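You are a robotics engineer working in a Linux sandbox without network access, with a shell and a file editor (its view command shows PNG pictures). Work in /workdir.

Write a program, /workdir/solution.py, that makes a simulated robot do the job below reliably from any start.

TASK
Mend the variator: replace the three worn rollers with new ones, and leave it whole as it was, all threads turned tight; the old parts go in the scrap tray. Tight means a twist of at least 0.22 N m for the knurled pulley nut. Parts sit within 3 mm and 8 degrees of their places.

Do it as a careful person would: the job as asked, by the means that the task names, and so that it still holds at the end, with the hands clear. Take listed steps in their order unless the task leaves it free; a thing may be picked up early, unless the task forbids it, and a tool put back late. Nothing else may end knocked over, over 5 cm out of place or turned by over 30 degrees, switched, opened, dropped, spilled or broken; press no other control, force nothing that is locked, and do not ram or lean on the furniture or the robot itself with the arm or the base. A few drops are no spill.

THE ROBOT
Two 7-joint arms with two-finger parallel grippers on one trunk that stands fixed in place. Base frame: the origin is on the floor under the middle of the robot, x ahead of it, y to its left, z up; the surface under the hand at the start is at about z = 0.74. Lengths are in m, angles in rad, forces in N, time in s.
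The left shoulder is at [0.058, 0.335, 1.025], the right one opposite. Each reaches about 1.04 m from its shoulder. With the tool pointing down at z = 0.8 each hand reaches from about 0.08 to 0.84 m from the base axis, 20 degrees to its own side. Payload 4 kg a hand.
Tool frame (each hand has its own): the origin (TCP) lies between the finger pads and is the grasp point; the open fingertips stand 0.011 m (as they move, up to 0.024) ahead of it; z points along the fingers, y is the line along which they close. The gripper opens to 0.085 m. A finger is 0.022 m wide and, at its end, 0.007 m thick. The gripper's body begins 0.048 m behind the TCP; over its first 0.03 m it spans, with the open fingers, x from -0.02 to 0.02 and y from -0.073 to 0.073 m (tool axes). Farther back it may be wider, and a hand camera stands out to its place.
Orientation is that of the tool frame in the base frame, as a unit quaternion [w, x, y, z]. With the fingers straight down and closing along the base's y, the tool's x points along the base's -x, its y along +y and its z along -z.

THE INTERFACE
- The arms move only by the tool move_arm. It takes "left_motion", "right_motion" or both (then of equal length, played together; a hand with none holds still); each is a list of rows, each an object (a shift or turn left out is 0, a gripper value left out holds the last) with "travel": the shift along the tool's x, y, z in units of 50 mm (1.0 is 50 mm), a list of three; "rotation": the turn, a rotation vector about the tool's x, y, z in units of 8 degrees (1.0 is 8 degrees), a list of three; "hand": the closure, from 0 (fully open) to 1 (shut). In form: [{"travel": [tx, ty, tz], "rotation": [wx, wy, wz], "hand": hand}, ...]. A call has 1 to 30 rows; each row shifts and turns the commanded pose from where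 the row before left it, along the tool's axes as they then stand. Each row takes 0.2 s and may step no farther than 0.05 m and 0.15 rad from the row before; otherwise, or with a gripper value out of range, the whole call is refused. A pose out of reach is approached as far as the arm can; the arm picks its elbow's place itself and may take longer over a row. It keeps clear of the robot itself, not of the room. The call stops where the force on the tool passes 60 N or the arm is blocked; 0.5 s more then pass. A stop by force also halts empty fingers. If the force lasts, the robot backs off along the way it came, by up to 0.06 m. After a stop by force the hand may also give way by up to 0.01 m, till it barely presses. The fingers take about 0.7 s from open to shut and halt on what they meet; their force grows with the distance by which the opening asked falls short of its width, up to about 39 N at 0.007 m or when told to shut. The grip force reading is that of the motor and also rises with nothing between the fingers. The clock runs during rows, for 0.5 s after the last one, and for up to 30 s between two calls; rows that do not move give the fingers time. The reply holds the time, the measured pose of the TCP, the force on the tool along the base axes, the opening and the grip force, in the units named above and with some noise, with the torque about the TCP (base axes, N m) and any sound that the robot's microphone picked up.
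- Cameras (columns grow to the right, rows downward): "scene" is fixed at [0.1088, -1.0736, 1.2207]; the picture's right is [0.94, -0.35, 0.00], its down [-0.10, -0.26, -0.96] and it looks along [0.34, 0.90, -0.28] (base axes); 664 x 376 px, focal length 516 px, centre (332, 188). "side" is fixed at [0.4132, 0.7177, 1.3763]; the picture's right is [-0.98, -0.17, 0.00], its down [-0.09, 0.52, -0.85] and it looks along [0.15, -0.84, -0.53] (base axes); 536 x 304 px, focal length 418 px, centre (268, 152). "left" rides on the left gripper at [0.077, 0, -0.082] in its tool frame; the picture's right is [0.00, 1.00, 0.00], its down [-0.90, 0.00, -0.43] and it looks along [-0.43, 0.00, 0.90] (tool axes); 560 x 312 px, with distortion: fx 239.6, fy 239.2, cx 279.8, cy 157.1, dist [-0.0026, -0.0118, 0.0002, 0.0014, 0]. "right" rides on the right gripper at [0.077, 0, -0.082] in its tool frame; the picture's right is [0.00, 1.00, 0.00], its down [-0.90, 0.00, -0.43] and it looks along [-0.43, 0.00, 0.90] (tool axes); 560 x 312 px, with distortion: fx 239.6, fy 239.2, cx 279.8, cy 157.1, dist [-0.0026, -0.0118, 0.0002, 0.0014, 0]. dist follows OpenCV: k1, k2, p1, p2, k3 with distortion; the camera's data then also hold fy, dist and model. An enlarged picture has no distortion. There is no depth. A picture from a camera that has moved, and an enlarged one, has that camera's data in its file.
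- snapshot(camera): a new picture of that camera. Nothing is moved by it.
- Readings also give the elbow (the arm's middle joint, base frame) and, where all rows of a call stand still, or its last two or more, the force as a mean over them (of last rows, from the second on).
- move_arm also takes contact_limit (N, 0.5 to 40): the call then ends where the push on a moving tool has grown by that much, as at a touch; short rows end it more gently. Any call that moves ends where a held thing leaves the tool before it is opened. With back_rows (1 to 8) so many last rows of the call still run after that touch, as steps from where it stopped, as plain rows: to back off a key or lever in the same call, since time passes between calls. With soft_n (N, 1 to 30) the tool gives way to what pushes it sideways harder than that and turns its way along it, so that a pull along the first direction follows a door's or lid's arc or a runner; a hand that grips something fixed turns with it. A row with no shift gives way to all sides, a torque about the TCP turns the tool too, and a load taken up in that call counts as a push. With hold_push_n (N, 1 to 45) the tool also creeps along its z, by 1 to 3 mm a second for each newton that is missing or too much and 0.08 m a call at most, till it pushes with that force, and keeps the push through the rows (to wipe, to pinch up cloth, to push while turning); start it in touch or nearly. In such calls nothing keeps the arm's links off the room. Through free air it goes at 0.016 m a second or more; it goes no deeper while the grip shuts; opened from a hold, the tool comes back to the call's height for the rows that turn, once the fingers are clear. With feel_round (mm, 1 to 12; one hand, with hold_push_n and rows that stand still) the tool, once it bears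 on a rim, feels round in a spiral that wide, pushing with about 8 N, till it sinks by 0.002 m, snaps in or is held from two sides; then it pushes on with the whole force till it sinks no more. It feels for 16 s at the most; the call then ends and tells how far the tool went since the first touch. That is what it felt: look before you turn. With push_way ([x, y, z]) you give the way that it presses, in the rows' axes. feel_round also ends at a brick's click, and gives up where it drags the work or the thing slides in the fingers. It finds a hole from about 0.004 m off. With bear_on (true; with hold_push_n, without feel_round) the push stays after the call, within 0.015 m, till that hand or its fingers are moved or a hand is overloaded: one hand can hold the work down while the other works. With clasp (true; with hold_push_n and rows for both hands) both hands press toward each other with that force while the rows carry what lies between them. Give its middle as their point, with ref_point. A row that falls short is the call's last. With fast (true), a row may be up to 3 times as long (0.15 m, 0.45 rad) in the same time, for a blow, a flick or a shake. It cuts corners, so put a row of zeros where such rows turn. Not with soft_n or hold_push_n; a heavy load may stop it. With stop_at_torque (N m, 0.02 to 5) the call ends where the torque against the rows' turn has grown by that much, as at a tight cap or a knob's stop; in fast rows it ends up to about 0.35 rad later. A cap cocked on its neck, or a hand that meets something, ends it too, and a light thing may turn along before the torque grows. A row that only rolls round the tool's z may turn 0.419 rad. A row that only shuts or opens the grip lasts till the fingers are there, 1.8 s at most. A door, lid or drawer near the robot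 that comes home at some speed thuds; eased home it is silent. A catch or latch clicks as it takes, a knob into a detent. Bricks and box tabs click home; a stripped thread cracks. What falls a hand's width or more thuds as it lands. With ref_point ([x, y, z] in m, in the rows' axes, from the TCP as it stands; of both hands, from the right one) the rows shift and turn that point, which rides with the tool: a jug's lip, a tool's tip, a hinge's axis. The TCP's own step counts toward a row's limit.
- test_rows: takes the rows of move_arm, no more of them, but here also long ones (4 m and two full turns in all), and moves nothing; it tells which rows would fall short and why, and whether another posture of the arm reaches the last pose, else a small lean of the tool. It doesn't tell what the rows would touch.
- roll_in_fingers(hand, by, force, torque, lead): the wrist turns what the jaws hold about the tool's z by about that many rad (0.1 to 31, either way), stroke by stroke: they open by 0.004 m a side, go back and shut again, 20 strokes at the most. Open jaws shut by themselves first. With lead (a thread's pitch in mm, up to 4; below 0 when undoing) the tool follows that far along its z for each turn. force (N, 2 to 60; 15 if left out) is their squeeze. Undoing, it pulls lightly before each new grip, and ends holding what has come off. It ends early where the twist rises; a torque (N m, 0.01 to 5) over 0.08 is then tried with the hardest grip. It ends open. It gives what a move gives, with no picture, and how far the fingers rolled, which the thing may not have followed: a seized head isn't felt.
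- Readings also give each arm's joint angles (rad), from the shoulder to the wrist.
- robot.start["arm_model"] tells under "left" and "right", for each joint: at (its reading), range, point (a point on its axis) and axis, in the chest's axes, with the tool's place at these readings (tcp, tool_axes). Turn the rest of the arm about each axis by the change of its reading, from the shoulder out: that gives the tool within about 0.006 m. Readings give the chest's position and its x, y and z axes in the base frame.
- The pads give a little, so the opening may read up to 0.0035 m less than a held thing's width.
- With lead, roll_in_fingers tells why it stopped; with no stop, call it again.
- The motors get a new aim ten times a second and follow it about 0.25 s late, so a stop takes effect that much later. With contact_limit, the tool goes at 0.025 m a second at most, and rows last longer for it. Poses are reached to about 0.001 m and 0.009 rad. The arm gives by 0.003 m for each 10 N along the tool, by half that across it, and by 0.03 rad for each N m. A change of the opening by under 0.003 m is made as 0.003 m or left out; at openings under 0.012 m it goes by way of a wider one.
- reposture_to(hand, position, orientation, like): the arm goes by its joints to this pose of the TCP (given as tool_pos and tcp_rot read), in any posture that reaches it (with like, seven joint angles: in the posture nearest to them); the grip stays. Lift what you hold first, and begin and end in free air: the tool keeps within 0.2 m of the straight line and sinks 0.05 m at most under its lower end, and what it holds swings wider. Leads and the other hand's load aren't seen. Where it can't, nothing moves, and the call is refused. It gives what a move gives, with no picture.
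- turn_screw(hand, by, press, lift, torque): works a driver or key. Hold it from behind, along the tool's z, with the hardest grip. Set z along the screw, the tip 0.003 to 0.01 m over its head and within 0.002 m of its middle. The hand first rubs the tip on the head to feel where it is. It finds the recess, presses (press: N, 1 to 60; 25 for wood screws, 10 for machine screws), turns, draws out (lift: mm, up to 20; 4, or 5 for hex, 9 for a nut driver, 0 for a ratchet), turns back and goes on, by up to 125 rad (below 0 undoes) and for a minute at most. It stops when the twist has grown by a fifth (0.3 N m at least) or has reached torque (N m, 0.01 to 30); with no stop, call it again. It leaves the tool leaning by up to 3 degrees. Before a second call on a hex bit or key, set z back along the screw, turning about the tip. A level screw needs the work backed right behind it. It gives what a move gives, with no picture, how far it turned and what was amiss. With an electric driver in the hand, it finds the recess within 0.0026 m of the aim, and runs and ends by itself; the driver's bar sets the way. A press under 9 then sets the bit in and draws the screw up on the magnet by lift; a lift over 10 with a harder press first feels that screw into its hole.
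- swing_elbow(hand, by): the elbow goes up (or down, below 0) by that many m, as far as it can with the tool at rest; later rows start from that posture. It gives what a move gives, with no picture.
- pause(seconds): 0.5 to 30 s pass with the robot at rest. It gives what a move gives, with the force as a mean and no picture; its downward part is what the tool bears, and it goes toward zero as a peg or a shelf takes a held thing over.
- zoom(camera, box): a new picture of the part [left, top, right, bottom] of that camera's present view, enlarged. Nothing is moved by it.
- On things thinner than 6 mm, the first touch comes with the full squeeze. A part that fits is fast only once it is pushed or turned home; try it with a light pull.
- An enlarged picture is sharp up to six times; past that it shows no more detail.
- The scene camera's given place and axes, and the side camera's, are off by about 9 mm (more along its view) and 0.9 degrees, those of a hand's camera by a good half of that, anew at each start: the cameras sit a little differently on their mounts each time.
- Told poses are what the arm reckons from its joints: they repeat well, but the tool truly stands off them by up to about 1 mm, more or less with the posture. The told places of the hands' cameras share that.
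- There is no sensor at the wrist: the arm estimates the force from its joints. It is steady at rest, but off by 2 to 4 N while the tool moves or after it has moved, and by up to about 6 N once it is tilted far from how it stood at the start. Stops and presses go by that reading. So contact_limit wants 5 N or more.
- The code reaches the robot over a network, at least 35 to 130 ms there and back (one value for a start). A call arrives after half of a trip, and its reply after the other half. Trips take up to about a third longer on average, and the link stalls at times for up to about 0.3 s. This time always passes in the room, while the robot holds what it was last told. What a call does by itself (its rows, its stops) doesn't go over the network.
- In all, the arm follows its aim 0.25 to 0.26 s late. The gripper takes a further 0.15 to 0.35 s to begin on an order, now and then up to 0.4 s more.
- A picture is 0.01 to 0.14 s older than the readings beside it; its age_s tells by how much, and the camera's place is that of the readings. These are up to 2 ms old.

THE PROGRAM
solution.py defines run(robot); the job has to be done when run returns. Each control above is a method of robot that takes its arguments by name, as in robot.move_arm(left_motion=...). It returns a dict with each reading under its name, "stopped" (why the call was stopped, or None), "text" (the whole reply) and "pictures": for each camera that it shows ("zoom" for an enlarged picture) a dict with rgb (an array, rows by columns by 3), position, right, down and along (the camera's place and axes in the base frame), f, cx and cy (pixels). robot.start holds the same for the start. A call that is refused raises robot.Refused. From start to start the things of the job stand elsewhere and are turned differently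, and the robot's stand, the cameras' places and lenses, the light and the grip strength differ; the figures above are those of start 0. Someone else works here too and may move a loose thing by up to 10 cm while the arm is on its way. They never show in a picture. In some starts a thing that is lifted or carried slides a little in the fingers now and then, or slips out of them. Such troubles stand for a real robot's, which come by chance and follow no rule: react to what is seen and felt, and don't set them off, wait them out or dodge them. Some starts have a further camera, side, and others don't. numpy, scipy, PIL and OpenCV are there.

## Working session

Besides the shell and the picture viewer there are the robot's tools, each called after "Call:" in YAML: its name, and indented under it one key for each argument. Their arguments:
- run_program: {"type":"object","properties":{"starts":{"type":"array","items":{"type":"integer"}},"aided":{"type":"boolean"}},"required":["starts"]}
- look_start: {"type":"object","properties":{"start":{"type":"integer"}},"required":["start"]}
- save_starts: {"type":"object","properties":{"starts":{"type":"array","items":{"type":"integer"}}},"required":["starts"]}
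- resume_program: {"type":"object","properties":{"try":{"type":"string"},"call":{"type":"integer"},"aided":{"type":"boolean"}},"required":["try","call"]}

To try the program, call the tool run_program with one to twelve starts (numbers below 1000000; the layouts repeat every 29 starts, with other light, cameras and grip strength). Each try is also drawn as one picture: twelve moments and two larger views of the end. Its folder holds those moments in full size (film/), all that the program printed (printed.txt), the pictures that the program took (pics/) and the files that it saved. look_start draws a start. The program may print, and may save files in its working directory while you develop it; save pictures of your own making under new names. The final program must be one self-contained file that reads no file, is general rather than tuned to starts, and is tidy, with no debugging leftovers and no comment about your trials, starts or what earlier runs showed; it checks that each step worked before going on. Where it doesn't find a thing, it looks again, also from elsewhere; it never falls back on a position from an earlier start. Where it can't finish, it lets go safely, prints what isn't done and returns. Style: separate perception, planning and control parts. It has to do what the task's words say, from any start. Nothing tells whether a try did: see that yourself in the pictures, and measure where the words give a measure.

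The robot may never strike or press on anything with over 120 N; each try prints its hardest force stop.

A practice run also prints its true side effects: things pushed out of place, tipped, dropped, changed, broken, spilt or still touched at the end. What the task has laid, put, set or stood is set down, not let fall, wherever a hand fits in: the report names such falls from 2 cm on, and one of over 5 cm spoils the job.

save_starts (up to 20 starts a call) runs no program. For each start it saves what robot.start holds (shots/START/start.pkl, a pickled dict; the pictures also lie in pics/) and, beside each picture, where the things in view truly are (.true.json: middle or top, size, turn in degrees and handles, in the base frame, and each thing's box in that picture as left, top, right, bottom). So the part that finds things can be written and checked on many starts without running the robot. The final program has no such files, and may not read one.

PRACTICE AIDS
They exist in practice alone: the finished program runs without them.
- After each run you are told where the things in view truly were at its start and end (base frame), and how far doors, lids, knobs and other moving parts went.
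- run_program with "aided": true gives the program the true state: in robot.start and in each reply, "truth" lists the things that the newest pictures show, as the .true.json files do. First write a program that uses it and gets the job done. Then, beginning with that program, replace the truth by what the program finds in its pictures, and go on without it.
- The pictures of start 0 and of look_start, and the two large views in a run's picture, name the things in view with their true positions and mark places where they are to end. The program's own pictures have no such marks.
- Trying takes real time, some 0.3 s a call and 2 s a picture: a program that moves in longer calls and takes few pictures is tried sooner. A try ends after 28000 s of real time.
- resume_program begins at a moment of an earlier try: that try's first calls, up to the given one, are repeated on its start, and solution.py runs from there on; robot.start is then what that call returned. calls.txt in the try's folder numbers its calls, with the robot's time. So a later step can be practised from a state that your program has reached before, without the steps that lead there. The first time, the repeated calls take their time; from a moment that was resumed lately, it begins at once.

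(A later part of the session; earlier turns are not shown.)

```bash
cd /workdir && sed -n 480,863p src/b_percep.py
```

```text
                for a in np.linspace(-0.7, 0.7, 7) for y in np.linspace(-0.005, 0.005, 5)]
        points = (variator @ Pose.upright([0, 0, 0], angle))(back)
        seen = sum(view.read(~view.hidden, points).sum() for view in views)
        share = {kind: sum(view.read(view.colour(kind), points).sum() for view in views) / max(seen, 1)
                 for kind in ("sound roller", "new roller", "worn roller")}
        kind = max(share, key=share.get)
        contents.append(kind if share[kind] > 0.5 else None)
    return contents


# ---- Any part: on the bench and in the fingers -----------------------------------------


def disc(radius):
    """Points spread over a level disc."""
    return np.array([share * radius * heading(a) for share in (0.3, 0.65, 1) for a in np.arange(24) * np.pi / 12])


def flat_yaws(kind):
    return np.radians(np.arange(-60, 60, 3)) if kind == "plate" else [0.0]


def leans(most, step, spacing):
    """Turns that lean z to all sides, in rings that far apart and with that spacing round each ring."""
    return [rotation(lean * heading(angle)) for lean in np.arange(0, most + 0.01, step)
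            for angle in np.linspace(0, 2 * np.pi, 1 + round(2 * np.pi * np.sin(lean) / spacing), endpoint=False)]


def match_plate(views, point, reach, heights):
    """The pose of the plate, however it lies, within reach of the point and at about these heights; or None."""
    view, poses = views[0], []
    rough = [match_outline(view, PLATE_RINGS, Pose(point, lean), reach, depths=-heights)
             for lean in leans(0.95, 0.19, 0.37) if lean[:, 2] @ unit(view.camera.p - point) > 0.5]
    for pose, _ in sorted(rough, key=lambda match: -match[1])[:10]:
        pose = fit_outline([view], PLATE_RINGS, pose, [0.01, 0.01, 0.01, 0.15, 0.15, 0])
        flipped = pose @ Pose(PLATE_TOP * UP, FINGERS_DOWN)
        for start in (pose, fit_outline([view], PLATE_OUTLINE, flipped, [0.005] * 3 + [0.15] * 3)):
            start, _ = match_outline(view, PLATE_OUTLINE, start, 0.003, flat_yaws("plate"))
            for seen_in in ([view], views):
                start = fit_outline(seen_in, PLATE_OUTLINE, start, [0.005] * 3 + [0.05] * 3)
            poses.append(start)
    grey, yellow = view.colour("plate"), view.colour("sound roller")

    def merit(pose):
        """The plain underside is easier to match than the top, so it has to match better."""
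        face, facing = pose(disc(0.8 * PLATE_R)), pose.R[:, 2] @ unit(view.camera.p - pose.p)
        if abs(facing) < 0.4 or view.read(yellow, face).mean() > 0.03 \
                or view.read(grey, face).mean() < max(0.5, 0.8 * view.read(~view.hidden, face).mean()):
            return 0.0
        return agreement(views, PLATE_OUTLINE, pose) - 0.17 * (facing < 0)

    pose = max(poses, key=merit, default=None)
    return pose if pose and merit(pose) > 0.55 else None


def spot_plate(view, mask, level):
    """The pose of the plate if it shows within the mask, lying at that level or leaning on something; else None."""
    for blob in blobs(ndimage.binary_opening(view.colour("plate") & mask, iterations=3), 40):
        point = view.on_level(blob.mean(0), level)
        if point is not None and view.steep(point) and 0.002 < len(blob) * view.pixel_size(point) ** 2 < 0.025:
            pose = match_plate([view], point, 0.05, np.arange(0, 0.08, 0.025))
            if pose is not None:
                return pose
    return None


def crossing(views, points):
    """Where the cameras' sight lines through their points come nearest together, and by how much they miss."""
    across = [np.eye(3) - np.outer(*[unit(point - view.camera.p)] * 2) for view, point in zip(views, points)]
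    middle = np.linalg.solve(sum(across) + 1e-3 * np.eye(3),
                             sum(a @ point for a, point in zip(across, points)) + 1e-3 * np.mean(points, 0))
    return middle, max(np.linalg.norm(a @ (point - middle)) for a, point in zip(across, points))


def match_drum(views, kind, point, reach, bench_z):
    """The pose of a roller or the nut, any way up, with its middle within reach of the point; or None."""
    outline, poses = DRUM_OUTLINES[kind], []
    (radius, _, half), centre = outline.solid.half, outline.solid.pose
    for span in (reach, 0.005):
        rough = []
        for lean in leans(np.pi / 2, 0.39, 0.39):
            matches = [match_outline(view, outline, Pose(point, lean) @ centre.inverse(), span) for view in views]
            middle, miss = crossing(views, [pose(centre.p) for pose, _ in matches])
            rough.append((sum(score for _, score in matches) - 100 * miss, Pose(middle, lean) @ centre.inverse()))
        poses += [fit_outline(views, outline, pose, [0.004, 0.004, 0.004, 0.2, 0.2, 0.2])
                  for _, pose in sorted(rough, key=lambda match: -match[0])[:6]]
        pose = max(poses, key=lambda pose: agreement(views, outline, pose))
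        point = pose(centre.p)
    standing = pose.tilt < 0.8
    if agreement(views, outline, pose) < 0.6 or drum_colour(views, Part(kind, pose)) < 0.45:
        return None
    level = (Pose([*point[:2], bench_z + half]) if standing
             else lying([*point[:2], bench_z + radius], bearing(pose.R[:, 2])))
    if abs(level.p[2] - point[2]) < 0.0035 and abs(level.tilt - pose.tilt) < 0.15:
        return fit_outline(views, outline, level @ centre.inverse(), [0.003, 0.003, 0, 0, 0, 0.1 * (not standing)])
    return pose @ centre @ Pose(R=FINGERS_DOWN if pose.R[2, 2] < 0 else None) @ centre.inverse()


def drum_colour(views, part):
    """The share of a roller's or the nut's place that has its colour."""
    places = [view.cover(part.solids, -0.001) & ~view.hidden for view in views]
    return sum(view.stuff(part.kind)[place].sum() for view, place in zip(views, places)) / (1 + np.sum(places))


def spot_drum(views, kind, points, bench_z):
    """The pose of a roller or the nut whose middle is near one of the points, or None."""
    shares = []
    for view in views:
        blur = 0.45 * SIZE[kind] / view.pixel_size(points.mean(0))
        shares.append(view.read(cv2.GaussianBlur(view.stuff(kind).astype(np.float32), (0, 0), blur), points))
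    share = np.prod(shares, axis=0) ** (1 / len(views))
    for _ in range(4):
        point = points[np.argmax(share)]
        pose = match_drum(views, kind, point, 0.011, bench_z) if share.max() > 0.25 else None
        if pose is not None:
            return pose
        share[apart(points, point) < 0.012] = 0
    return None


def locate_flat(part, views):
    """The pose of the nut or the plate if it lies level near its last place, else None."""
    outline, poses = FLAT_OUTLINES[part.kind], []
    for view in views:
        pose, _ = match_outline(view, outline, Pose.upright(part.pose.p, part.pose.yaw), 0.02, flat_yaws(part.kind))
        pose = Pose.upright(view.on_level(view.project(pose.p), part.pose.p[2]), pose.yaw)
        poses.append(fit_outline(views, outline, pose, [0.003, 0.003, 0.002, 0, 0, 0.05 * (part.kind == "plate")]))
    pose = max(poses, key=lambda p: agreement(views, outline, p))
    return pose if agreement(views, outline, pose) > (0.8 if part.kind == "plate" else 0.7) else None


def locate(part, views, bench_z):
    """The pose of a loose part near its last place, or None."""
    pose = locate_flat(part, views) if part.kind in FLAT_KINDS else None
    if part.kind == "plate":
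        views = sorted(views, key=lambda view: -abs(unit(part.pose.local(view.camera.p))[2]))
        return pose or match_plate(views, part.pose.p, 0.025, np.linspace(-0.024, 0.024, 5))
    return pose or match_drum(views, part.kind, part.middle, 0.018, bench_z)


def locate_again(part, view):
    """The pose of a part that should not have moved, or None if it has."""
    flat = part.kind == "plate" or part.kind == "nut" and part.pose.tilt < 0.01
    outline = (FLAT_OUTLINES if flat else DRUM_OUTLINES)[part.kind]
    start, _ = match_outline(view, outline, part.pose, 0.0025)
    turn = 0.03 * (part.kind == "plate" or part.pose.tilt > 0.5)
    pose = fit_outline([view], outline, part.pose, [0.002, 0.002, 0, 0, 0, turn], start, view.tool.R)
    return pose if agreement([view], outline, pose) > 0.5 else None


def looks_free(view, ground, point, radius):
    """Whether the disc round the point is bench, or tray, as far as it is in sight. Deep shadow tells nothing."""
    other = ~view.hidden & ~view.colour(ground) & (np.hypot(view.red, view.blue) > 0.075 + 0.1 * (view.light < -0.5))
    return view.read(other, point + disc(radius)).sum() < 10


def turn_between(part, pose):
    return rotation_vector(pose.R @ part.pose.R.T)[2]


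def locate_held(held, view):
    """The pose of a held part in the tool frame, or None. It can slide and swing only between the pads."""
    guess = view.tool @ held.pose
    if held.kind in FLAT_KINDS:
        outline, axes, poses = FLAT_OUTLINES[held.kind], view.tool.R, []
        yaws = np.linspace(-0.33, 0.33, 31) if held.kind == "plate" else [0.0]
        for swing in (0, -0.12, 0.12):
            start, _ = match_outline(view, outline, guess.nudged(np.array([0, 0, 0, 0, swing, 0]), axes), 0.008, yaws,
                                     np.linspace(-0.006, 0.006, 5))
            start = start.shifted(-axes[:, 1] * view.tool.local(start.p)[1])
            spread = [0.004, 0.0005, 0.004, 0.003, 0.03, 0.02 * (held.kind == "plate")]
            poses.append(fit_outline([view], outline, start, spread, axes=axes))
        pose = max(poses, key=lambda p: agreement([view], outline, p) - 0.3 * p.tilt)
        return view.tool.inverse() @ pose if agreement([view], outline, pose) > 0.5 else None
    pixels = silhouette(view, Part(held.kind, guess))
    if pixels is None:
        return None
    pose, _ = fit_silhouette([(view, pixels)], ROLLER_SOLID.corners(), guess, [0.002, 0, 0.002, 0, 0, 0], view.tool.R,
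                             np.array([[0.0, 1.0], [0.0, -1.0]]))
    return view.tool.inverse() @ pose


# ---- The scene: what the pictures so far have shown ------------------------------------

class Scene:
    """Where things are on the bench. Every wide view brings it up to date."""

    CELL = 0.004

    def __init__(self):
        self.bench_z = BENCH_Z
        self.variator = None
        self.fitted = list(FLAT_KINDS)
        self.channels = None
        self.tray = None
        self.leaflet = None
        self.parts = []
        self.shunned = []               # places where setting something down went wrong
        self.refuted = []               # places where a near look did not find what a wide one had
        x, y = np.meshgrid(np.arange(-0.06, 1.1, self.CELL), np.arange(-0.76, 0.76, self.CELL), indexing="ij")
        self.cells = np.stack([x, y, np.full_like(x, BENCH_Z)], -1)
        self.bare = np.zeros(x.shape, bool)
        self.seen = np.zeros(x.shape, bool)
        self.cradles = np.zeros(x.shape, bool)
        self.to_cradles = self.distance_map(self.cradles)

    def seat(self, kind):
        """Where the plate or the nut belongs."""
        return self.variator.shifted((BOSS_TOP if kind == "plate" else NUT_SEAT) * UP)

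    def slot(self, index):
        """Where a roller belongs."""
        angle = self.variator.yaw + SLOT_ANGLES[index]
        return lying(self.variator.p + SLOT_AT * heading(angle) + SLOT_Z * UP, angle + np.pi / 2)

    def outline(self):
        return [OPEN_OUTLINE, COVERED_OUTLINE, WHOLE_OUTLINE][len(self.fitted)]

    def loose(self, kind):
        return [part for part in self.parts if part.kind == kind]

    def in_tray(self, point):
        return self.tray is not None and bool((abs(self.tray.local(point)[:2]) < TRAY_HALF).all())

    def perched(self, part):
        """Whether the part lies on the variator or leans on it."""
        return part.middle[2] > self.bench_z + 0.026 and apart(part.middle, self.variator.p) < RIM_R + SIZE[part.kind]

    def astray(self, part):
        """Whether a part must not stay as it lies. A plate that is not flat on the bench may cover something."""
        return (self.perched(part) or part.kind == "worn roller" and not self.in_tray(part.pose.p)
                or part.kind == "plate" and part.pose.R[2, 2] < np.cos(0.07))

    def variator_solids(self):
        if self.variator is None:
            return []
        rollers = [ROLLER_SOLID.at(self.slot(i)) for i in range(6)
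                   if not self.fitted and (self.channels is None or self.channels[i])]
        return placed(VARIATOR_SOLIDS, self.variator) + rollers + [
            solid for kind in self.fitted for solid in Part(kind, self.seat(kind)).solids]

    def solids(self, but=None):
        return (self.variator_solids() + (placed(TRAY_WALLS, self.tray) if self.tray else [])
                + ([self.leaflet] if self.leaflet else [])
                + [solid for part in self.parts if part is not but for solid in part.solids])

    def screens(self, part):
        """The solids that rise over a part and so can hide it."""
        return [solid for solid in self.solids(part)
                if solid is not self.leaflet and solid.corners()[:, 2].max() > part.middle[2] + 0.006]

    def distance_map(self, mask):
        """A function that gives the horizontal distance of points from the cells of the mask."""
        distance = ndimage.distance_transform_edt(~mask) * self.CELL if mask.any() else np.ones(mask.shape)

        def at(points):
            index = (np.atleast_2d(points)[:, :2] - self.cells[0, 0, :2]) / self.CELL
            return ndimage.map_coordinates(distance, index.T, order=1, mode="nearest")
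        return at

    def unseen(self, point):
        """Whether some of the open bench round the point has not been in view."""
        cells = self.cells[~self.seen & (apart(self.cells, point) < 0.055)]
        for solid in self.variator_solids()[:1] + ([self.leaflet] if self.leaflet else []):
            cells = cells[solid.gap(cells) > 0.012]
        return len(cells) * self.CELL ** 2 > 0.0006

    def note(self, view, missing):
        """Takes in a wide view. Parts that it does not know yet are looked for only if their kind is missing."""
        self.note_leaflet(view)
        self.tray = fit_tray(view, self.bench_z) or self.tray
        tall = self.variator_solids() + ([self.leaflet] if self.leaflet else [])
        open_view = ~view.hidden & ~view.cover(tall, 0.002)
        self.note_bench(view, open_view)
        pose = spot_plate(view, open_view, self.bench_z) if "plate" in missing else None
        self.add("plate", [pose] if pose else [])
        for kind in ("new roller", "worn roller", "nut"):
            self.note_drums(view, open_view, kind, kind in missing)

    def add(self, kind, poses):
        """Takes in new parts on the bench. Those that are not grey also show on the robot's grey base beside it."""
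        nearest = 0.2 if kind in ("plate", "worn roller") else -0.1
        self.parts += [Part(kind, pose) for pose in poses if pose.p[0] > nearest and abs(pose.p[1]) < 0.76
                       and not any(apart(pose.p, point) < 0.012 for point in self.refuted)]

    def note_fallen(self, views, kind):
        """Looks for a lost part on top of the variator, where it may even have fallen into its place."""
        if kind == "plate":
            pose = match_plate(views, self.variator(BOSS_TOP * UP), 0.085, np.linspace(-0.045, 0.03, 6))
        else:
            side = np.arange(-RIM_R, RIM_R, 0.0015)
            points = np.array(list(product(side, side, np.arange(0.06, 0.115 if kind == "nut" else 0.088, 0.002))))
            for view in views:
                view.hide([ROLLER_SOLID.at(self.slot(i)) for i, held in enumerate(self.channels or []) if held == kind])
            pose = spot_drum(views, kind, self.variator(points[apart(points, [0, 0]) < RIM_R]), self.bench_z)
        if pose is not None and not self.note_in_place(Part(kind, pose)):
            self.parts.append(Part(kind, pose))

    def note_in_place(self, part):
        """Notes it, and says so, if the part sits where it belongs."""
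        if part.kind in FLAT_KINDS:
            offset = self.seat(part.kind).local(part.pose.p)
            there = apart(offset, [0, 0]) < 0.003 and offset[2] < 0.002 + THREAD_LENGTH * (part.kind == "nut")
            self.fitted += [part.kind] * bool(there)
            return there
        index = min(range(6), key=lambda i: apart(part.middle, self.slot(i).p))
        offset = self.slot(index).inverse() @ part.pose
        there = np.linalg.norm(offset.p) < 0.004 and offset.tilt < 0.2
        self.channels[index] = part.kind if there else self.channels[index]
        return there

    def note_bench(self, view, open_view):
        """Maps bare bench and cradles. The place of a tray that has shown only in part is left to be looked at."""
        seen = view.read(open_view, self.cells) & view.steep(self.cells)
        self.bare[seen] = view.read(ndimage.binary_closing(view.colour("bench"), border_value=1), self.cells[seen])
        self.cradles[seen] = view.read(view.colour("cradle"), self.cells[seen] + 0.005 * UP)
        self.cradles = ndimage.binary_opening(self.cradles, np.ones((3, 3)))
        self.to_cradles = self.distance_map(self.cradles)
        self.seen |= seen & ~view.read(view.colour("tray") & (self.tray is None), self.cells)

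    def note_leaflet(self, view):
        """Finds the lower edge of the leaflet beyond the variator and takes it for a slanting wall."""
        if self.leaflet is not None:
            return
        paper, bench = view.colour("paper"), view.colour("bench")
        ahead, along = np.meshgrid(np.arange(0.09, 0.4, 0.002), np.arange(-0.35, 0.35, 0.005), indexing="ij")
        strips, best = np.stack([ahead, along, 0 * ahead], -1), 0.15
        for yaw in np.radians(np.arange(-30, 30.1, 1.5)):
            frame = Pose.upright(self.variator.p, yaw)
            length = (view.read(bench, frame(strips))[:-4] & view.read(paper, frame(strips))[4:]).sum(1) * 0.005
            length = ndimage.uniform_filter1d(length, 3)
            if length.max() > best:
                best = length.max()
                edge = Pose(frame([ahead[np.argmax(length) + 2, 0], 0, 0]),
                            frame.R @ rotation([0, np.pi / 2 - LEAFLET_SLOPE, 0]))
                self.leaflet = Solid.box([0, -0.5, 0], [0.3, 0.5, 0.33]).at(edge)

    def note_drums(self, view, open_view, kind, missing):
        """Moves, adds and drops rollers of a kind, or the nut, as far as the view shows their places."""
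        mask = view.colour(kind)
        if kind == "worn roller":
            tray = [TRAY_SOLID.at(self.tray)] if self.tray else []
            others = self.variator_solids()[1:] + [s for part in self.parts if part.kind != kind for s in part.solids]
            mask = mask | view.colour("core") & ~view.cover(tray) | view.colour("scrap") & view.cover(tray, -0.006)
            free = ~view.cover(others, 0.003) & ~ndimage.binary_dilation(view.colour("foot"), iterations=2)
            mask = ndimage.binary_fill_holes(mask & free) & free
        found = [point for blob in blobs(ndimage.binary_fill_holes(ndimage.binary_opening(mask)), 12)
                 for point in self.drums_in(view, blob, kind)]
        for part in self.loose(kind):
            distances = [apart(point, part.middle) for point in found]
            in_view = view.read(open_view, part.points).all() and view.steep(part.middle)
            if distances and min(distances) < 0.016:
                point = found.pop(int(np.argmin(distances)))
                if min(distances) > 0.006 and in_view:
                    part.pose = part.pose.shifted(point - part.middle)
            elif in_view and view.read(mask, part.middle + disc(0.006)).mean() < 0.5:
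                self.parts.remove(part)
                missing = True
        if missing:
            self.add(kind, [Pose(point - PART_SOLIDS[kind][0].pose.p) for point in found if view.steep(point)])

    def drums_in(self, view, blob, kind):
        """The middles of the rollers, or of the nut, that a patch of their colour can be."""
        level = self.bench_z + (NUT_TOP / 2 if kind == "nut" else ROLLER_R)
        point = view.on_level(blob.mean(0), level)
        if point is None or apart(view.on_level(blob.mean(0), self.bench_z + SLOT_Z), self.variator.p) < RIM_R:
            return []
        scale = view.pixel_size(point)
        area = len(blob) * scale ** 3 / np.linalg.norm(point - view.camera.p) * view.f
        printed = self.leaflet is not None and self.leaflet.gap([point])[0] < 0
        along, across = np.linalg.svd(blob - blob.mean(0), full_matrices=False)[2]
        if printed or not 1.2e-4 < area < 1.8e-3 or np.ptp(blob @ along) * scale > 0.08 \
                or np.std(blob @ across) * scale < 0.0026:
            return []
        if kind == "nut":
            return [point] * int(area > 2.5e-4)
        if kind == "worn roller" and not self.in_tray(point):
            ring = point + 0.026 * np.array([heading(a) for a in np.arange(24) * np.pi / 12])
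            if sum(view.read(view.colour(name), ring).mean() for name in ("bench", "tray", "cradle", "foot")) < 0.5:
                return []
        count = round(area / (3.7e-4 if kind == "worn roller" and self.in_tray(point) else 4.9e-4))
        pieces = np.array_split(blob[np.argsort(blob @ along)], max(1, count))
        points = [view.on_level(piece.mean(0), level) for piece in pieces]
        return [point for point in points if point is not None]
```

```bash
cd /workdir && cat src/c_plan.py
```

```text
# ======================================================================================
# Planning: poses within reach and clear of everything, and the ways between them
# ======================================================================================

MOST_STRETCH = 0.726        # from the shoulder to the wrist
TWIST_MARGIN = 0.8          # kept from the ends of the last joint
ROW_TURN = 0.13
HOVER = 0.045               # how far the tool stands back from a grasp to look at it
SIGHT = np.array([-np.sin(0.26), 0, np.cos(0.26)])      # from a hand's camera past its fingers, in tool axes
TILTS = np.radians([0, 8, 16, 24, 32, 42])
ENDS_HOLD = np.array([0.0, 1.0, 0.0])                   # the axis of a roller held by its ends, in tool axes
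PLAYS = (0.012, 0.007)                                  # how much wider than a roller the fingers may come in
INWARD = 0.003                                          # how far the fingers keep off a channel's middle
SCOOP_SLOPE, SCOOP_OPENING = np.radians(35), 0.03       # of fingers that reach under the plate's rim
RIM_HOLD, DEEP_HOLD = 0.008, 0.028                      # how far they reach in from the rim, at first and then
TURNING_LEAN = np.radians(40)                           # of fingers that turn the nut over
TIP_ABOVE = {"nut": 0.003, "plate": 0.005}              # the fingertips over the underside of a gripped part


@dataclass
class Grasp:
    """Where the tool closes, how wide it comes in, the width that it closes on, and what speaks against it."""
    tool: Pose
    opening: float
    width: float
    cost: float = 0.0
    leeway: float = 0.005       # how far the width may turn out different
    propping: Pose = None       # for a scoop under the plate's rim: the tool's pose when it has raised that side

    @property
    def hover(self):
        return self.tool.shifted(-HOVER * self.tool.R[:, 2])


def flat_grasp(part, yaw):
    """Takes the nut, or the plate by its hub, from above."""
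    width = WIDTH[part.kind]
    grip = Pose((TIP_ABOVE[part.kind] + fingertip(width)) * UP, attitude(yaw - part.pose.yaw))
    return Grasp(part.pose @ grip, width + 0.013, width)


def round_axis(axis, hold, spins):
    """Tool attitudes that put hold (in tool axes) along axis. A spin of zero gives the most upright one."""
    def frame(first, second):
        second = unit(second - first * (first @ second))
        return np.stack([first, second, np.cross(first, second)], 1)

    upright = frame(axis, np.array([1e-6, 0, -1])) @ frame(hold, UP).T
    return [rotation(axis * spin) @ upright for spin in spins]


def roller_grasp(centre, matrix, width, play, offset=0.0, past=0.001):
    """Takes a roller that lies offset along the tool's x, with the fingertips that far past its middle."""
    tool = Pose(centre - matrix @ [offset, 0, fingertip(width) - past], matrix)
    return Grasp(tool, width + play, width, 80 * (0.004 - past) + 20 * abs(offset))


def by_rim(depth):
    """The pose, in the tool frame, of a plate that the fingers hold that far in from its rim, hub toward y."""
    return Pose([0, -PLATE_TOP / 2, fingertip(PLATE_TOP) - depth + PLATE_R], np.roll(np.eye(3), 2, 0))


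def standing_up(tool):
    """The poses that swing a plate, held by its rim, up on its far edge till the tool points down."""
    edge = Pose(tool(by_rim(RIM_HOLD)([PLATE_R, 0, PLATE_TOP / 2])))
    return [edge @ Pose(R=rotation(-share * tilt_and_yaw(tool.R)[0])) @ edge.inverse() @ tool
            for share in np.linspace(0, 1, 15)[1:]]


def turning_over(middle):
    """The nut's grasps as it lies, stood on its rim, taken from its other face, and laid down again.

    middle is a hanging tool's pose in the middle of the lying nut. The grasps lean from it to each side in turn.
    """
    on_rim = middle.shifted((NUT_R - NUT_TOP / 2) * UP)
    return [roller_grasp(at.p, at.R @ rotation([0, lean * TURNING_LEAN, 0]), WIDTH["nut"], 0.02, 0.005 * side, 0.0015)
            for at, lean, side in ((middle, 1, -1), (on_rim, -1, -1), (on_rim, 1, 1), (middle, -1, 1))]


def stations(tool):
    """A pose as six numbers that can be blended: place, tilt and yaw."""
    tilt, yaw = tilt_and_yaw(tool.R)
    return np.array([*tool.p, *tilt[:2], yaw])


def blend(start, end, step):
    """The poses of the rows from one station to another."""
    change = end - start
    count = max(np.linalg.norm(change[:3]) / step, (np.linalg.norm(change[3:5]) + abs(change[5])) / ROW_TURN)
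    return [Pose(s[:3], rotation([*s[3:5], 0]) @ attitude(s[5]))
            for s in np.linspace(start, end, int(count) + 2)[1:]]


def line(start, goal, step):
    """The poses of the rows straight to a goal, turning the short way."""
    start, end = stations(start), stations(goal)
    end[5] = start[5] + wrapped(end[5] - start[5])
    return blend(start, end, step)


class Reach:
    """What one arm can reach with its elbow up."""

    def __init__(self, model, chest):
        self.shoulder, elbow, wrist, tcp = chest([*(model["point"][i] for i in (1, 3, 5)), model["tcp"]])
        self.upper, self.fore, self.hand = np.linalg.norm([elbow - self.shoulder, wrist - elbow, tcp - wrist], axis=1)

    def azimuth(self, point):
        return bearing(point - self.shoulder)

    def to_wrist(self, tool):
        return tool([0, 0, -self.hand]) - self.shoulder

    def limbs(self, tool):
        """The directions of the upper arm and the forearm."""
        wrist = self.to_wrist(tool)
        length, way = np.linalg.norm(wrist), unit(wrist)
        along = (self.upper ** 2 - self.fore ** 2 + length ** 2) / (2 * length)
        elbow = along * way + np.sqrt(max(self.upper ** 2 - along ** 2, 1e-6)) * unit(UP - way * way[2])
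        return unit(elbow), unit(wrist - elbow)

    def twist(self, tool):
        """The roll of the last joint, from 0 to 2 pi between its ends."""
        return bearing(-self.limbs(tool)[1] @ tool.R) % (2 * np.pi)

    def spans(self, tool):
        """Whether the pose is in reach in some posture."""
        return 0.3 < np.linalg.norm(self.to_wrist(tool)) < MOST_STRETCH

    def allows(self, tool):
        """Whether the pose is in reach in the usual posture."""
        if not self.spans(tool):
            return False
        upper, fore = self.limbs(tool)
        bend = np.cross(fore, tool.R[:, 2])
        return (fore @ tool.R[:, 2] > -0.35 and bend @ unit(np.cross(upper, fore)) > 0.2
                and abs(self.twist(tool) - np.pi) < np.pi - TWIST_MARGIN)

    def tilted(self, tool, angle, aside=0.0):
        """The tool turned about its TCP to point away from the shoulder, or that far aside from there."""
        return Pose(tool.p, rotation(angle * heading(self.azimuth(tool.p) + aside - np.pi / 2)) @ tool.R)

    def raised(self, tool, height):
        """The tool lifted to the height, and tilted as far as it takes to stay in reach."""
        tool = Pose([*tool.p[:2], max(height, tool.p[2])], tool.R)
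        for _ in range(30):
            if np.linalg.norm(self.to_wrist(tool)) < MOST_STRETCH + 0.002:
                break
            tool = self.tilted(tool, 0.02)
        return tool

    def facing(self, point, twist=np.pi):
        """The yaw that gives a hanging tool this twist at the point."""
        return self.azimuth(point) + twist


class Planner:
    """Chooses poses and routes for one arm in the scene."""

    def __init__(self, scene, reach, eye):
        self.scene, self.reach, self.eye = scene, reach, eye

    def gap(self, points, but=None):
        """How near the points come to anything that stands on the bench."""
        scene = self.scene
        over_cradles = np.hypot(scene.to_cradles(points), np.maximum(points[:, 2] - scene.bench_z - CRADLE_TOP, 0))
        gaps = [0.05, over_cradles.min()]
        for solid in scene.solids(but) + ROBOT_SOLIDS:
            near = points[(abs(points - solid.pose.p) < np.linalg.norm(solid.half) + 0.05).all(1)]
            gaps.append(solid.gap(near).min(initial=1.0))
        return min(gaps)

    def room(self, poses, opening, held=None, but=None, over_bench=0.0):
        """How near the hand and its load come to anything. The bench counts as that much higher, more for the body."""
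        shape = hand_points(round(opening, 3))
        shape = np.vstack([shape, held.points]) if held else shape
        points = np.vstack([pose(shape) for pose in poses])
        lowest = (points[:, 2] - np.tile(0.008 * (shape[:, 2] < -0.02), len(poses))).min()
        return min(self.gap(points, but), lowest - self.scene.bench_z - over_bench)

    def route(self, tool, twist, goal, opening, held, step):
        """The rows' poses up, across and down to the goal, as low as is safe."""
        swing = self.reach.twist(goal) - twist + wrapped(self.reach.azimuth(goal.p) - self.reach.azimuth(tool.p))
        at_ends = min(0.006, self.room([tool, goal], opening, held) - 0.001)
        for height in self.scene.bench_z + np.arange(0.05, 0.33, 0.015):
            aloft = [self.reach.raised(pose, height) for pose in (tool, goal)]
            corners = [stations(pose) for pose in (tool, *aloft, goal)]
            for before, corner, turn in zip(corners, corners[1:], (0, swing, 0)):
                corner[5] = before[5] + turn + wrapped(corner[5] - before[5] - turn)
            legs = list(zip(corners, corners[1:]))
            if (self.room(blend(*legs[1], 0.015), opening, held, over_bench=0.022) > 0.011
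                    and self.room(blend(*legs[0], 0.015) + blend(*legs[2], 0.015), opening, held) > at_ends):
                rows = [blend(*leg, step) for leg in legs if abs(leg[1] - leg[0]).max() > 1e-4]
                return [pose for leg in rows for pose in leg + leg[-1:]]
        raise Trouble("there is no clear way for the hand")

    # ---- Where to look from

    def viewpoints(self, point, distance, twists, opening, held=None, tilts=TILTS, depth=0.035, aside=0.0):
        """For each twist in turn, the least tilted pose from which the camera sees to that depth round the point."""
        for twist in twists:
            for tilt in tilts:
                matrix = self.reach.tilted(Pose(point, attitude(self.reach.facing(point, twist))), tilt, aside).R
                tool = Pose(point - matrix @ (self.eye.mount.p + distance * SIGHT), matrix)
                ray = point + np.outer(np.linspace(depth, distance, 20), -matrix @ SIGHT)
                if (self.reach.allows(tool) and self.room([tool], opening, held, over_bench=0.025) > 0.02
                        and self.gap(ray) > 0.012):
                    yield tool
                    break

    def viewpoint(self, point, distance, twist, opening, held=None, depth=0.035, unlike=None):
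        """The pose that sees the point with the twist nearest to the given one, and unlike another pose; or None."""
        twists = sorted(np.linspace(1, 2 * np.pi - 1, 11), key=lambda t: abs(t - twist))
        return next((pose for aside in (0, 0.8, -0.8, 1.6, -1.6)
                     for pose in self.viewpoints(point, distance, twists, opening, held, TILTS, depth, aside)
                     if unlike is None or np.linalg.norm((pose.R - unlike.R) @ SIGHT) > 0.25), None)

    # ---- Where to grip

    def slot_grasp(self, slot):
        """Holds a roller in its channel, a little inward, where the fingers clear the posts."""
        outward = unit((slot.p - self.scene.variator.p) * [1, 1, 0])
        for lean in np.radians([0, 2, 4, 6, 8]):
            grasps = [roller_grasp(slot.p, matrix, 2 * ROLLER_HALF, 0.005, INWARD * np.sign(matrix[:, 0] @ outward))
                      for sign in (1, -1) for matrix in round_axis(sign * slot.R[:, 2], ENDS_HOLD, (lean, -lean))]
            grasps = [grasp for grasp in grasps if self.reach.allows(grasp.tool) and self.reach.allows(grasp.hover)]
            if grasps:
                return min(grasps, key=lambda grasp: abs(self.reach.twist(grasp.tool) - np.pi))
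        raise Trouble("a channel is out of reach")

    def best_grasp(self, part, grasps, least_room):
        """The grasp that is upright and has room, if there is one."""
        best, lowest = None, np.inf
        for grasp in sorted(grasps, key=lambda grasp: grasp.tool.tilt + grasp.cost):
            cost = grasp.tool.tilt + grasp.cost
            if (cost < lowest and grasp.tool.R[2, 2] < -0.65
                    and self.reach.allows(grasp.tool) and self.reach.allows(grasp.hover)):
                room = self.room(line(grasp.hover, grasp.tool, 0.016), grasp.opening, but=part)
                cost += 60 * max(0.0, 0.008 - room) + 0.05 * abs(self.reach.twist(grasp.tool) - np.pi)
                if room > least_room and cost < lowest:
                    best, lowest = grasp, cost
        return best

    def ends_grasp(self, roller, offset=0.0):
        """Takes a lying roller by its ends, as it must be held to go into a channel."""
        grasps = [roller_grasp(roller.pose.p, matrix, 2 * ROLLER_HALF, play, offset)
                  for sign, play in product((1, -1), PLAYS)
                  for matrix in round_axis(sign * roller.pose.R[:, 2], ENDS_HOLD, np.radians(np.arange(-35, 36, 5)))]
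        return self.best_grasp(roller, grasps, 0.003)

    def side_grasp(self, part, slants):
        """Takes a roller or the nut by its round side. With no slant, the fingers come in square to its axis."""
        width = 2 * part.solids[0].half[0]
        grasps = [roller_grasp(part.middle, matrix, width, play, past=past)
                  for sign, slant in product((1, -1), np.radians(slants))
                  for matrix in round_axis(sign * part.pose.R[:, 2], rotation([0, -slant, 0])[:, 0],
                                           np.radians(np.arange(0, 360, 10))) if matrix[2, 2] < 0
                  for play, past in product(PLAYS, (0.004, 0.001, -0.002)) if past > -0.0035 * abs(np.sin(slant))]
        return self.best_grasp(part, grasps, 0.001)

    def pinch(self, roller, pasts):
        """Takes a wedged roller from above by whatever sticks out. It turns as the fingers shut."""
        grasps, width = [], 2 * ROLLER_R
        for yaw, tilt in product(np.arange(36) * np.pi / 18, TILTS[:4]):
            matrix = self.reach.tilted(Pose(roller.middle, attitude(yaw)), tilt).R
            play = np.ptp(roller.points @ matrix[:, 1]) - width + 0.003
            grasps += [replace(roller_grasp(roller.middle, matrix, width, play, offset, past), leeway=0.007)
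                       for offset, past in product(np.linspace(-0.008, 0.008, 5), pasts)]
        return self.best_grasp(roller, grasps, 0.0)

    def top_grasp(self, part, pitch=0.0):
        """Takes the nut, or the plate by its hub, along its axis or pitched from it."""
        tips = Pose(fingertip(WIDTH[part.kind]) * UP)
        lean = tips @ Pose(-0.011 * np.sin(abs(pitch)) * UP, rotation([0, pitch, 0])) @ tips.inverse()
        grasps = [flat_grasp(part, yaw) for yaw in np.arange(24) * np.pi / 12]
        return self.best_grasp(part, [replace(grasp, tool=grasp.tool @ lean) for grasp in grasps], 0.001)

    def any_grasp(self, part):
        """An upright grasp that lifts the part at all; if there is one, such that it can be laid down properly."""
        if part.kind == "plate" and part.pose.R[2, 2] < 0:
            return min(self.scoops(part), key=lambda grasp: grasp.cost, default=None)
        if part.kind in FLAT_KINDS:
            grasps = [self.top_grasp(part, pitch) for pitch in np.linspace(-0.45, 0.45, 7)]
            grasps += [self.side_grasp(part, (-40, 40))] if part.kind == "nut" and part.pose.tilt > 0.7 else []
        else:
            grasps = [self.ends_grasp(part), self.side_grasp(part, range(-45, 46, 15))]
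            if part.kind == "worn roller" or not any(grasps):
                grasps.append(self.side_grasp(part, (-90, -75, -60, 60, 75)))
            if not any(grasps):
                grasps.append(self.pinch(part, (0.003, 0.0)) or self.pinch(part, (-0.003, -0.006)))
        return min(filter(None, grasps), key=lambda grasp: grasp.tool.tilt, default=None)

    def way_up(self, tool, held):
        """The poses that lift a part just gripped, by way of getting it out from under the variator's dish."""
        lying_there = Part(held.kind, tool @ held.pose)
        outward = (lying_there.middle - self.scene.variator.p) * [1, 1, 0]
        under = RIM_R + SIZE[held.kind] + 0.008 - np.linalg.norm(outward)
        if under < 0 or self.scene.perched(lying_there):
            return [tool.shifted(0.03 * UP)]
        return [tool.shifted(rise * UP + out * unit(outward))
                for rise, out in ((0.012, 0), (0.012, under), (0.03, under))]

    def scoops(self, plate):
        """Grasps of a plate that lies on its hub: a fingertip goes under the rim and props it up on its far side."""
        bench_z, normal = self.scene.bench_z, plate.pose.R[:, 2]
        rim = by_rim(RIM_HOLD)(PART_SOLIDS["plate"][0].corners())
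        between_slides = bearing(-plate.pose.R[:, 0]) + np.add.outer(POST_ANGLES, np.radians([30, 45, 60, 75, 90]))
        for angle, roll in product(between_slides.flat, (1, -1)):
            ahead, (along, _, across) = heading(angle), (rotation(angle * UP) @ rotation([0, SCOOP_SLOPE, 0])).T
            matrix = np.stack([np.cross(roll * across, along), roll * across, along], 1)
            tip = plate.middle - (PLATE_R - 0.01) * ahead + (PLATE_R * (normal @ ahead) / normal[2] - 0.005) * UP
            low = Pose(tip + SCOOP_OPENING / 2 * across - fingertip(SCOOP_OPENING) * along, matrix)
            edge = np.array([*plate.middle[:2], bench_z + 0.002]) + (PLATE_R + 0.006) * ahead
            propping = Pose(edge - matrix @ by_rim(RIM_HOLD)([PLATE_R, 0, PLATE_TOP / 2]), matrix)
            grasp = Grasp(low, SCOOP_OPENING, PLATE_TOP, leeway=0.002, propping=propping)
            swing = [propping, *standing_up(propping)[1::4]]
            poses = [grasp.hover, low, propping, swing[-1]]
            if tip[2] > bench_z + 0.008 and all(map(self.reach.spans, poses)):
                room = self.room(poses, SCOOP_OPENING, but=plate, over_bench=-0.02)
                if room > 0.002:
                    room = min(room, self.gap(np.vstack([pose(rim) for pose in swing]), plate))
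                    aside = abs(wrapped(angle - self.reach.azimuth(low.p)))
                    yield replace(grasp, cost=60 * max(0.0, 0.015 - room) + 0.3 * aside
                                  + (not all(map(self.reach.allows, poses))))

    def turning_grasp(self, nut):
        """The grasp with most room that begins turning a lying nut over, if there is one."""
        best, most = None, 0.002
        for yaw in np.arange(24) * np.pi / 12:
            grasps = turning_over(Pose(nut.middle, attitude(yaw)))
            poses = [pose for grasp in grasps for pose in (grasp.tool, grasp.hover)]
            if nut.pose.tilt < 0.1 and all(map(self.reach.allows, poses)):
                room = self.room(poses, grasps[0].opening, but=nut, over_bench=-0.02)
                if room > most:
                    best, most = grasps[0], room
        return best

    # ---- Where to put down

    def resting(self, held, point, tool, opening):
        """Tool poses that rest the held part on the point, the most upright and least turned first."""
        if held.kind in FLAT_KINDS:
            flat = rotation((tool @ held.pose).yaw * UP) @ held.pose.R.T
            tilt = tilt_and_yaw(flat)[0]
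            matrices = [rotation(turn * UP) @ rotation(-tilt * share) @ flat for turn in np.arange(12) * np.pi / 6
                        for share in ((0, 0.3, 0.6) if held.pose.tilt > 0.3 else (0,))]
        else:
            matrices = [matrix for yaw in np.arange(16) * np.pi / 8
                        for matrix in round_axis(heading(yaw), held.pose.R[:, 2], np.radians(np.arange(-28, 29, 7)))]
            if abs(held.pose.R[2, 2]) > 0.2:
                matrices += [self.reach.tilted(Pose(point, attitude(yaw)), tilt).R
                             for yaw, tilt in product(np.arange(12) * np.pi / 6, TILTS[:5:2])]
        shape = np.vstack([held.points, *(pad.corners(0.001) for pad in finger_solids(opening)[1::6])])
        poses = [Pose([*(point - matrix @ held.middle)[:2], point[2] - (shape @ matrix[2]).min()], matrix)
                 for matrix in matrices if matrix[2, 2] < -0.6]
        poses = [pose for pose in poses if self.reach.allows(pose) and self.reach.allows(pose.shifted(0.03 * UP))]
        weight = {"nut": 1.5, "plate": 1.5, "new roller": -1.5, "worn roller": -0.3}[held.kind]
        return sorted(poses, key=lambda pose: pose.tilt + 0.04 * abs(self.reach.twist(pose) - self.reach.twist(tool))
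                      + 0.06 * abs(self.reach.twist(pose) - np.pi) + weight * (pose @ held.pose).tilt)

    def free_points(self, kind, tool, taker):
        """Points of bare bench with room for a part, where the taker's arm can pick it up; the handiest first."""
        scene = self.scene
        radius = PLATE_R if kind == "plate" else NUT_R
        points = scene.cells[::4, ::4].reshape(-1, 3) * [1, 1, 0] + scene.bench_z * UP
        free = scene.distance_map(~scene.bare)(points) - radius
        points, free = points[free > 0.012], free[free > 0.012]
        for solid in scene.solids():
            free = np.minimum(free, solid.gap(points + 0.01 * UP) - radius - 0.015)
        for point in scene.shunned:
            free = np.minimum(free, apart(points, point) - radius - 0.02)
        stretch = apart(points, taker.shoulder)
        cost = (apart(points, scene.variator.p) + 0.3 * apart(points, tool.p) + 6 * np.maximum(0.045 - free, 0)
                + 3 * np.maximum(abs(stretch - 0.56) - 0.08, 0))
        return [points[i] for i in np.argsort(cost)[:400] if free[i] > 0 and abs(stretch[i] - 0.55) < 0.14]

    def free_spot(self, held, tool, opening, taker, to_turn_over):
        """The tool pose that sets the held part down on bare bench, for the taker's planner to go on with."""
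        for point in self.free_points(held.kind, tool, taker.reach):
            if to_turn_over and not taker.turning_grasp(Part(held.kind, Pose(point))):
                continue
            for pose in self.resting(held, point, tool, opening)[:12]:
                if self.room([pose], opening, over_bench=-0.002) > 0.002:
                    return pose
        raise Trouble(f"there is no free spot for the {held.kind}")

    def laying_spot(self, held, tool):
        """Where a plate that is held by its rim can be laid with its hub up, and the scoop to run backward for it."""
        spots = [(grasp.cost + 0.01 * rank, point, grasp)
                 for rank, point in enumerate(self.free_points("plate", tool, self.reach)[:120:4])
                 for grasp in self.scoops(Part("plate", Pose(point + HUB_TOP * UP, FINGERS_DOWN)))
                 if grasp.cost < 1 and (grasp.tool @ held.pose).R[2, 2] > 0]
        if not spots:
            raise Trouble("there is no free spot for the plate")
        return min(spots, key=lambda spot: spot[0])[1:]

    def tray_spot(self, held, tool, opening):
        """The tool pose that lays the held roller in the tray, clear of its walls and of the others."""
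        tray, best, lowest = self.scene.tray, None, np.inf
        for x, y in product(np.linspace(-0.042, 0.042, 7), np.linspace(-0.02, 0.02, 3)):
            point = tray([x, y, TRAY_FLOOR])
            for pose in self.resting(held, point, tool, opening)[:8]:
                if pose.tilt < lowest:
                    room = self.room(line(pose.shifted(0.03 * UP), pose, 0.016), opening, held)
                    cost = (pose.tilt + 150 * max(0.0, 0.004 - room) + 0.5 * apart(point, tool.p)
                            + sum(apart(point, place) < 0.02 for place in self.scene.shunned))
                    if room > 0.001 and cost < lowest:
                        best, lowest = pose, cost
        if best is None:
            raise Trouble("the tray is out of reach")
        return best
```

```bash
cd /workdir && cat src/d_control.py x9.py; ls runs | tail -15
```

```text
# ======================================================================================
# Control: moving, gripping and looking with one hand
# ======================================================================================

BRISK, LADEN, CAREFUL, CREEP = 0.04, 0.025, 0.008, 0.0015       # lengths of a row
TOUCH, TUG = 7.0, 18.0
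FREE_AIR = BENCH_Z + 0.28
USUAL_POSTURE = [0.0, 0.35, -0.4, 1.45, 0.15, 1.45]              # all joints but the last


def row(shift=(0, 0, 0), turn=(0, 0, 0)):
    """A row for move_arm, from metres and radians in tool axes."""
    return {"travel": np.divide(shift, 0.05).tolist(), "rotation": np.divide(turn, np.radians(8)).tolist()}


class Hand:
    """One arm with its gripper and its camera. held is the part in the fingers, placed in the tool frame."""

    def __init__(self, robot, side, scene):
        self.robot, self.side, self.readings = robot, side, robot.start
        model = robot.start["arm_model"][side]
        self.roll_sense = np.sign(np.dot(model["axis"][6], model["tool_axes"][2]))
        self.eye = Eye(robot.start["pictures"][side], self.told)
        self.reach = Reach(model, Pose(robot.start["chest position"], np.array(robot.start["chest axes"]).T))
        self.plan = Planner(scene, self.reach, self.eye)
        self.held = None
        self.least_width = 0.0          # fingers that shut further than this have lost their load
        self.lost_at = None

    @property
    def told(self):
        w, x, y, z = self.readings[self.side + "_tcp_rot"]
        return Pose(self.readings[self.side + "_tool_pos"], Rotation.from_quat([x, y, z, w]).as_matrix())

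    @property
    def tool(self):
        return self.told @ self.eye.fingers

    @property
    def opening(self):
        return self.readings[self.side + "_grip_width"]

    @property
    def joints(self):
        return self.readings[self.side + "_joint angles"]

    @property
    def twist(self):
        return np.pi - self.roll_sense * self.joints[6]

    def send(self, rows, **options):
        """One call to the arm. Gives the reason if it was stopped."""
        self.readings = self.robot.move_arm(**{self.side + "_motion": rows}, **options)
        stopped = self.readings["stopped"]
        if self.held and stopped:
            self.readings = self.robot.pause(seconds=0.5)
        if self.held and self.opening < self.least_width:
            kind, self.lost_at = self.held.kind, self.tool.p
            self.open(WIDTH[kind] + 0.005)
            raise Trouble(f"the {kind} slipped out of the fingers")
        return stopped

    def play(self, poses, **options):
        """Runs through the poses. Tells whether a touch that was asked for ended the move."""
        for first in range(0, len(poses), 30):
            chunk = poses[first:first + 30]
            for _ in range(2):
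                told = [self.told] + [pose @ self.eye.fingers.inverse() for pose in chunk]
                steps = [before.inverse() @ pose for before, pose in zip(told, told[1:])]
                stopped = self.send([row(step.p, rotation_vector(step.R)) for step in steps], **options)
                miss = self.tool.inverse() @ chunk[-1]
                if "contact_limit" in options and (stopped or np.linalg.norm(miss.p) > 0.005):
                    return True
                there = np.linalg.norm(miss.p) < 0.005 and np.linalg.norm(rotation_vector(miss.R)) < 0.02
                if stopped or there or np.linalg.norm(miss.p) > 0.02:
                    break
                chunk = line(self.tool, chunk[-1], CAREFUL)
            if stopped or not there:
                raise FellShort(f"the {self.side} arm did not get there ({stopped or 'out of reach'})")
        return False

    def travel(self, goal):
        """Goes to the goal over everything that is in the way."""
        self.play(self.plan.route(self.tool, self.twist, goal, self.opening, self.held, LADEN if self.held else BRISK))

    def swing_over(self, goal):
        """Rises and goes by the joints to free air over the goal, in the posture nearest to the usual one."""
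        with suppress(FellShort):
            self.slide(self.reach.raised(self.tool, FREE_AIR), LADEN)
        told = self.reach.raised(goal, FREE_AIR) @ self.eye.fingers.inverse()
        self.readings = self.robot.reposture_to(
            hand=self.side, position=told.p.tolist(),
            orientation=np.roll(Rotation.from_matrix(told.R).as_quat(), 1).tolist(),
            like=[*USUAL_POSTURE, float(self.roll_sense * (np.pi - self.reach.twist(told)))])

    def straighten(self):
        """Brings the arm into its usual posture, with the elbow up, if it has left it."""
        if abs(self.joints[0]) > 1.6 or abs(self.twist - self.reach.twist(self.tool)) > 0.5:
            outward = (self.tool.p - self.reach.shoulder) * [1, 1, 0]
            point = self.tool.p + (np.clip(np.linalg.norm(outward), 0.42, 0.62) * unit(outward) - outward)
            self.swing_over(Pose(point, attitude(self.reach.facing(point))))

    def slide(self, goal, step=CAREFUL):
        self.play(line(self.tool, goal, step) + [goal])

    def back_off(self, distance=HOVER):
        self.slide(self.tool.shifted(-distance * self.tool.R[:, 2]))

    def arrive(self, goal, within=0.0005):
        """Comes down on the goal exactly. The joints stick, so a correction takes a new run-up."""
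        behind = goal.shifted(-0.006 * goal.R[:, 2])
        for _ in range(2):
            self.play(line(self.tool, behind, CAREFUL) + [behind] + line(behind, goal, 0.003))
            if np.linalg.norm(goal.local(self.tool.p)[:2]) < within:
                break

    def touch(self, goal, step=CREEP, force=TOUCH):
        """Creeps toward the goal till it is there or bears on something. A first stop is tried once more."""
        way = unit(goal.p - self.tool.p)
        for _ in range(4):
            before = self.tool
            rest = before.shifted(way * ((goal.p - before.p) @ way))
            if not self.play(line(before, rest, step), contact_limit=force):
                return False
            if np.linalg.norm(self.tool.p - before.p) < 0.001:
                break
        return True

    def feel_in(self):
        """Presses the held part on the edge that it has landed on, and circles till it sinks."""
        self.send([row()] * 3, hold_push_n=8, feel_round=4)

    def pull(self):
        """Pulls lightly and steadily on the held part. Tells whether it gives."""
        before = self.tool
        self.send([row()] * 8, hold_push_n=6, push_way=[0, 0, -1])
        return before.local(self.tool.p)[2] < -0.004

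    def press_and_turn(self, angle):
        self.send([row(turn=np.sign(angle) * 0.01 * UP)] * round(abs(angle) / 0.01), hold_push_n=6, soft_n=5)

    def open(self, opening):
        self.held = None
        if abs(opening - self.opening) > 0.001:
            self.send([{"hand": max(0.0, 1 - opening / FULL_OPENING)}, {}])

    def let_go(self):
        """Lowers the held part onto whatever is below, and leaves it there."""
        self.touch(Pose([*self.tool.p[:2], BENCH_Z], self.tool.R), 0.004)
        self.open(self.opening + 0.009)
        self.back_off()

    def release_at(self, grasp):
        """Sets the held part down nearby, so that the hand holds it as in the grasp, and leaves it there."""
        self.slide(grasp.tool.shifted(0.02 * UP))
        self.touch(grasp.tool.shifted(-0.003 * UP), 0.0025)
        self.open(grasp.opening)
        self.back_off()

    def close_in(self, grasp, part):
        """Goes down round the part and grips it."""
        self.arrive(grasp.tool @ Pose(-0.025 * UP))
        self.touch(grasp.tool, 0.003)
        if np.linalg.norm(self.tool.p - grasp.tool.p) > 0.003:
            raise Trouble(f"the fingers met something over the {part.kind}")
        self.grip(part, grasp)

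    def grip(self, part, grasp):
        """Shuts the fingers on the part, which must have the grasp's width."""
        self.send([{"hand": 1.0}, {}, {}])
        if abs(self.opening - grasp.width) > grasp.leeway:
            self.open(max(grasp.opening, self.opening + 0.004))
            raise Trouble(f"the fingers missed the {part.kind}")
        self.held = Part(part.kind, self.tool.inverse() @ part.pose)
        self.least_width = 0.75 * min(self.opening, WIDTH[part.kind]) - 0.002

    def spin(self, angle, torque):
        """Turns the nut on its thread with the fingers. Gives the reason if it ended early."""
        self.readings = self.robot.roll_in_fingers(hand=self.side, by=angle, force=25, torque=torque,
                                                   lead=float(np.sign(angle) * THREAD_PITCH * 1000))
        return self.readings["stopped"] or ""

    def look(self, point=None, radius=None, at_load=False):
        """A view of everything, or an enlarged one of the ball round a point."""
        box = [0, 0, *self.eye.size.tolist()] if point is None else self.eye.box_round(self.tool, point, radius)
        self.readings = {**self.readings, **self.robot.zoom(camera=self.side, box=box)}
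        view = View(self.readings["pictures"]["zoom"], self.eye, self.told.p, self.opening)
        if self.held and not at_load:
            view.hide(placed(self.held.solids, view.tool), 0.004)
        return view

def EXPERIMENT(robot):
    job = Job(robot)
    scene = job.scene
    def until(cond, n=14):
        for _ in range(n):
            if cond():
                return
            step = job.next_step()
            try:
                step[0](*step[1:])
            except job.setbacks as t:
                print(f"[{step[0].__name__}: {t}]", end=" ")
                job.recover(False)
    def truth():
        robot.zoom(camera="scene", box=[0, 0, 664, 376])
        job.hand.look()
        return [(t["centre"], t["tilt"]) for t in _S["truth"].get("knurled pulley nut", [])]
    until(lambda: scene.loose("nut"))
    scene.channels = ["new roller", "sound roller"] * 3
    job.missing = lambda: [k for k in Job.missing(job) if k in FLAT_KINDS]
    job.nut_face_down = True
    until(lambda: not job.nut_face_down and scene.loose("nut"))
    print("turned", truth(), end=" ")
    until(lambda: job.nut_face_down or job.tight)
    print("noticed", job.nut_face_down, end=" ")
    until(lambda: job.tight)
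    print("end", job.tight, truth())
    _S["brief"].clear()
045_start139
045_start141
045_start144
046_start123
046_start124
046_start126
046_start128
046_start131
046_start135
046_start136
046_start138
046_start139
046_start141
046_start144
046_start146
```

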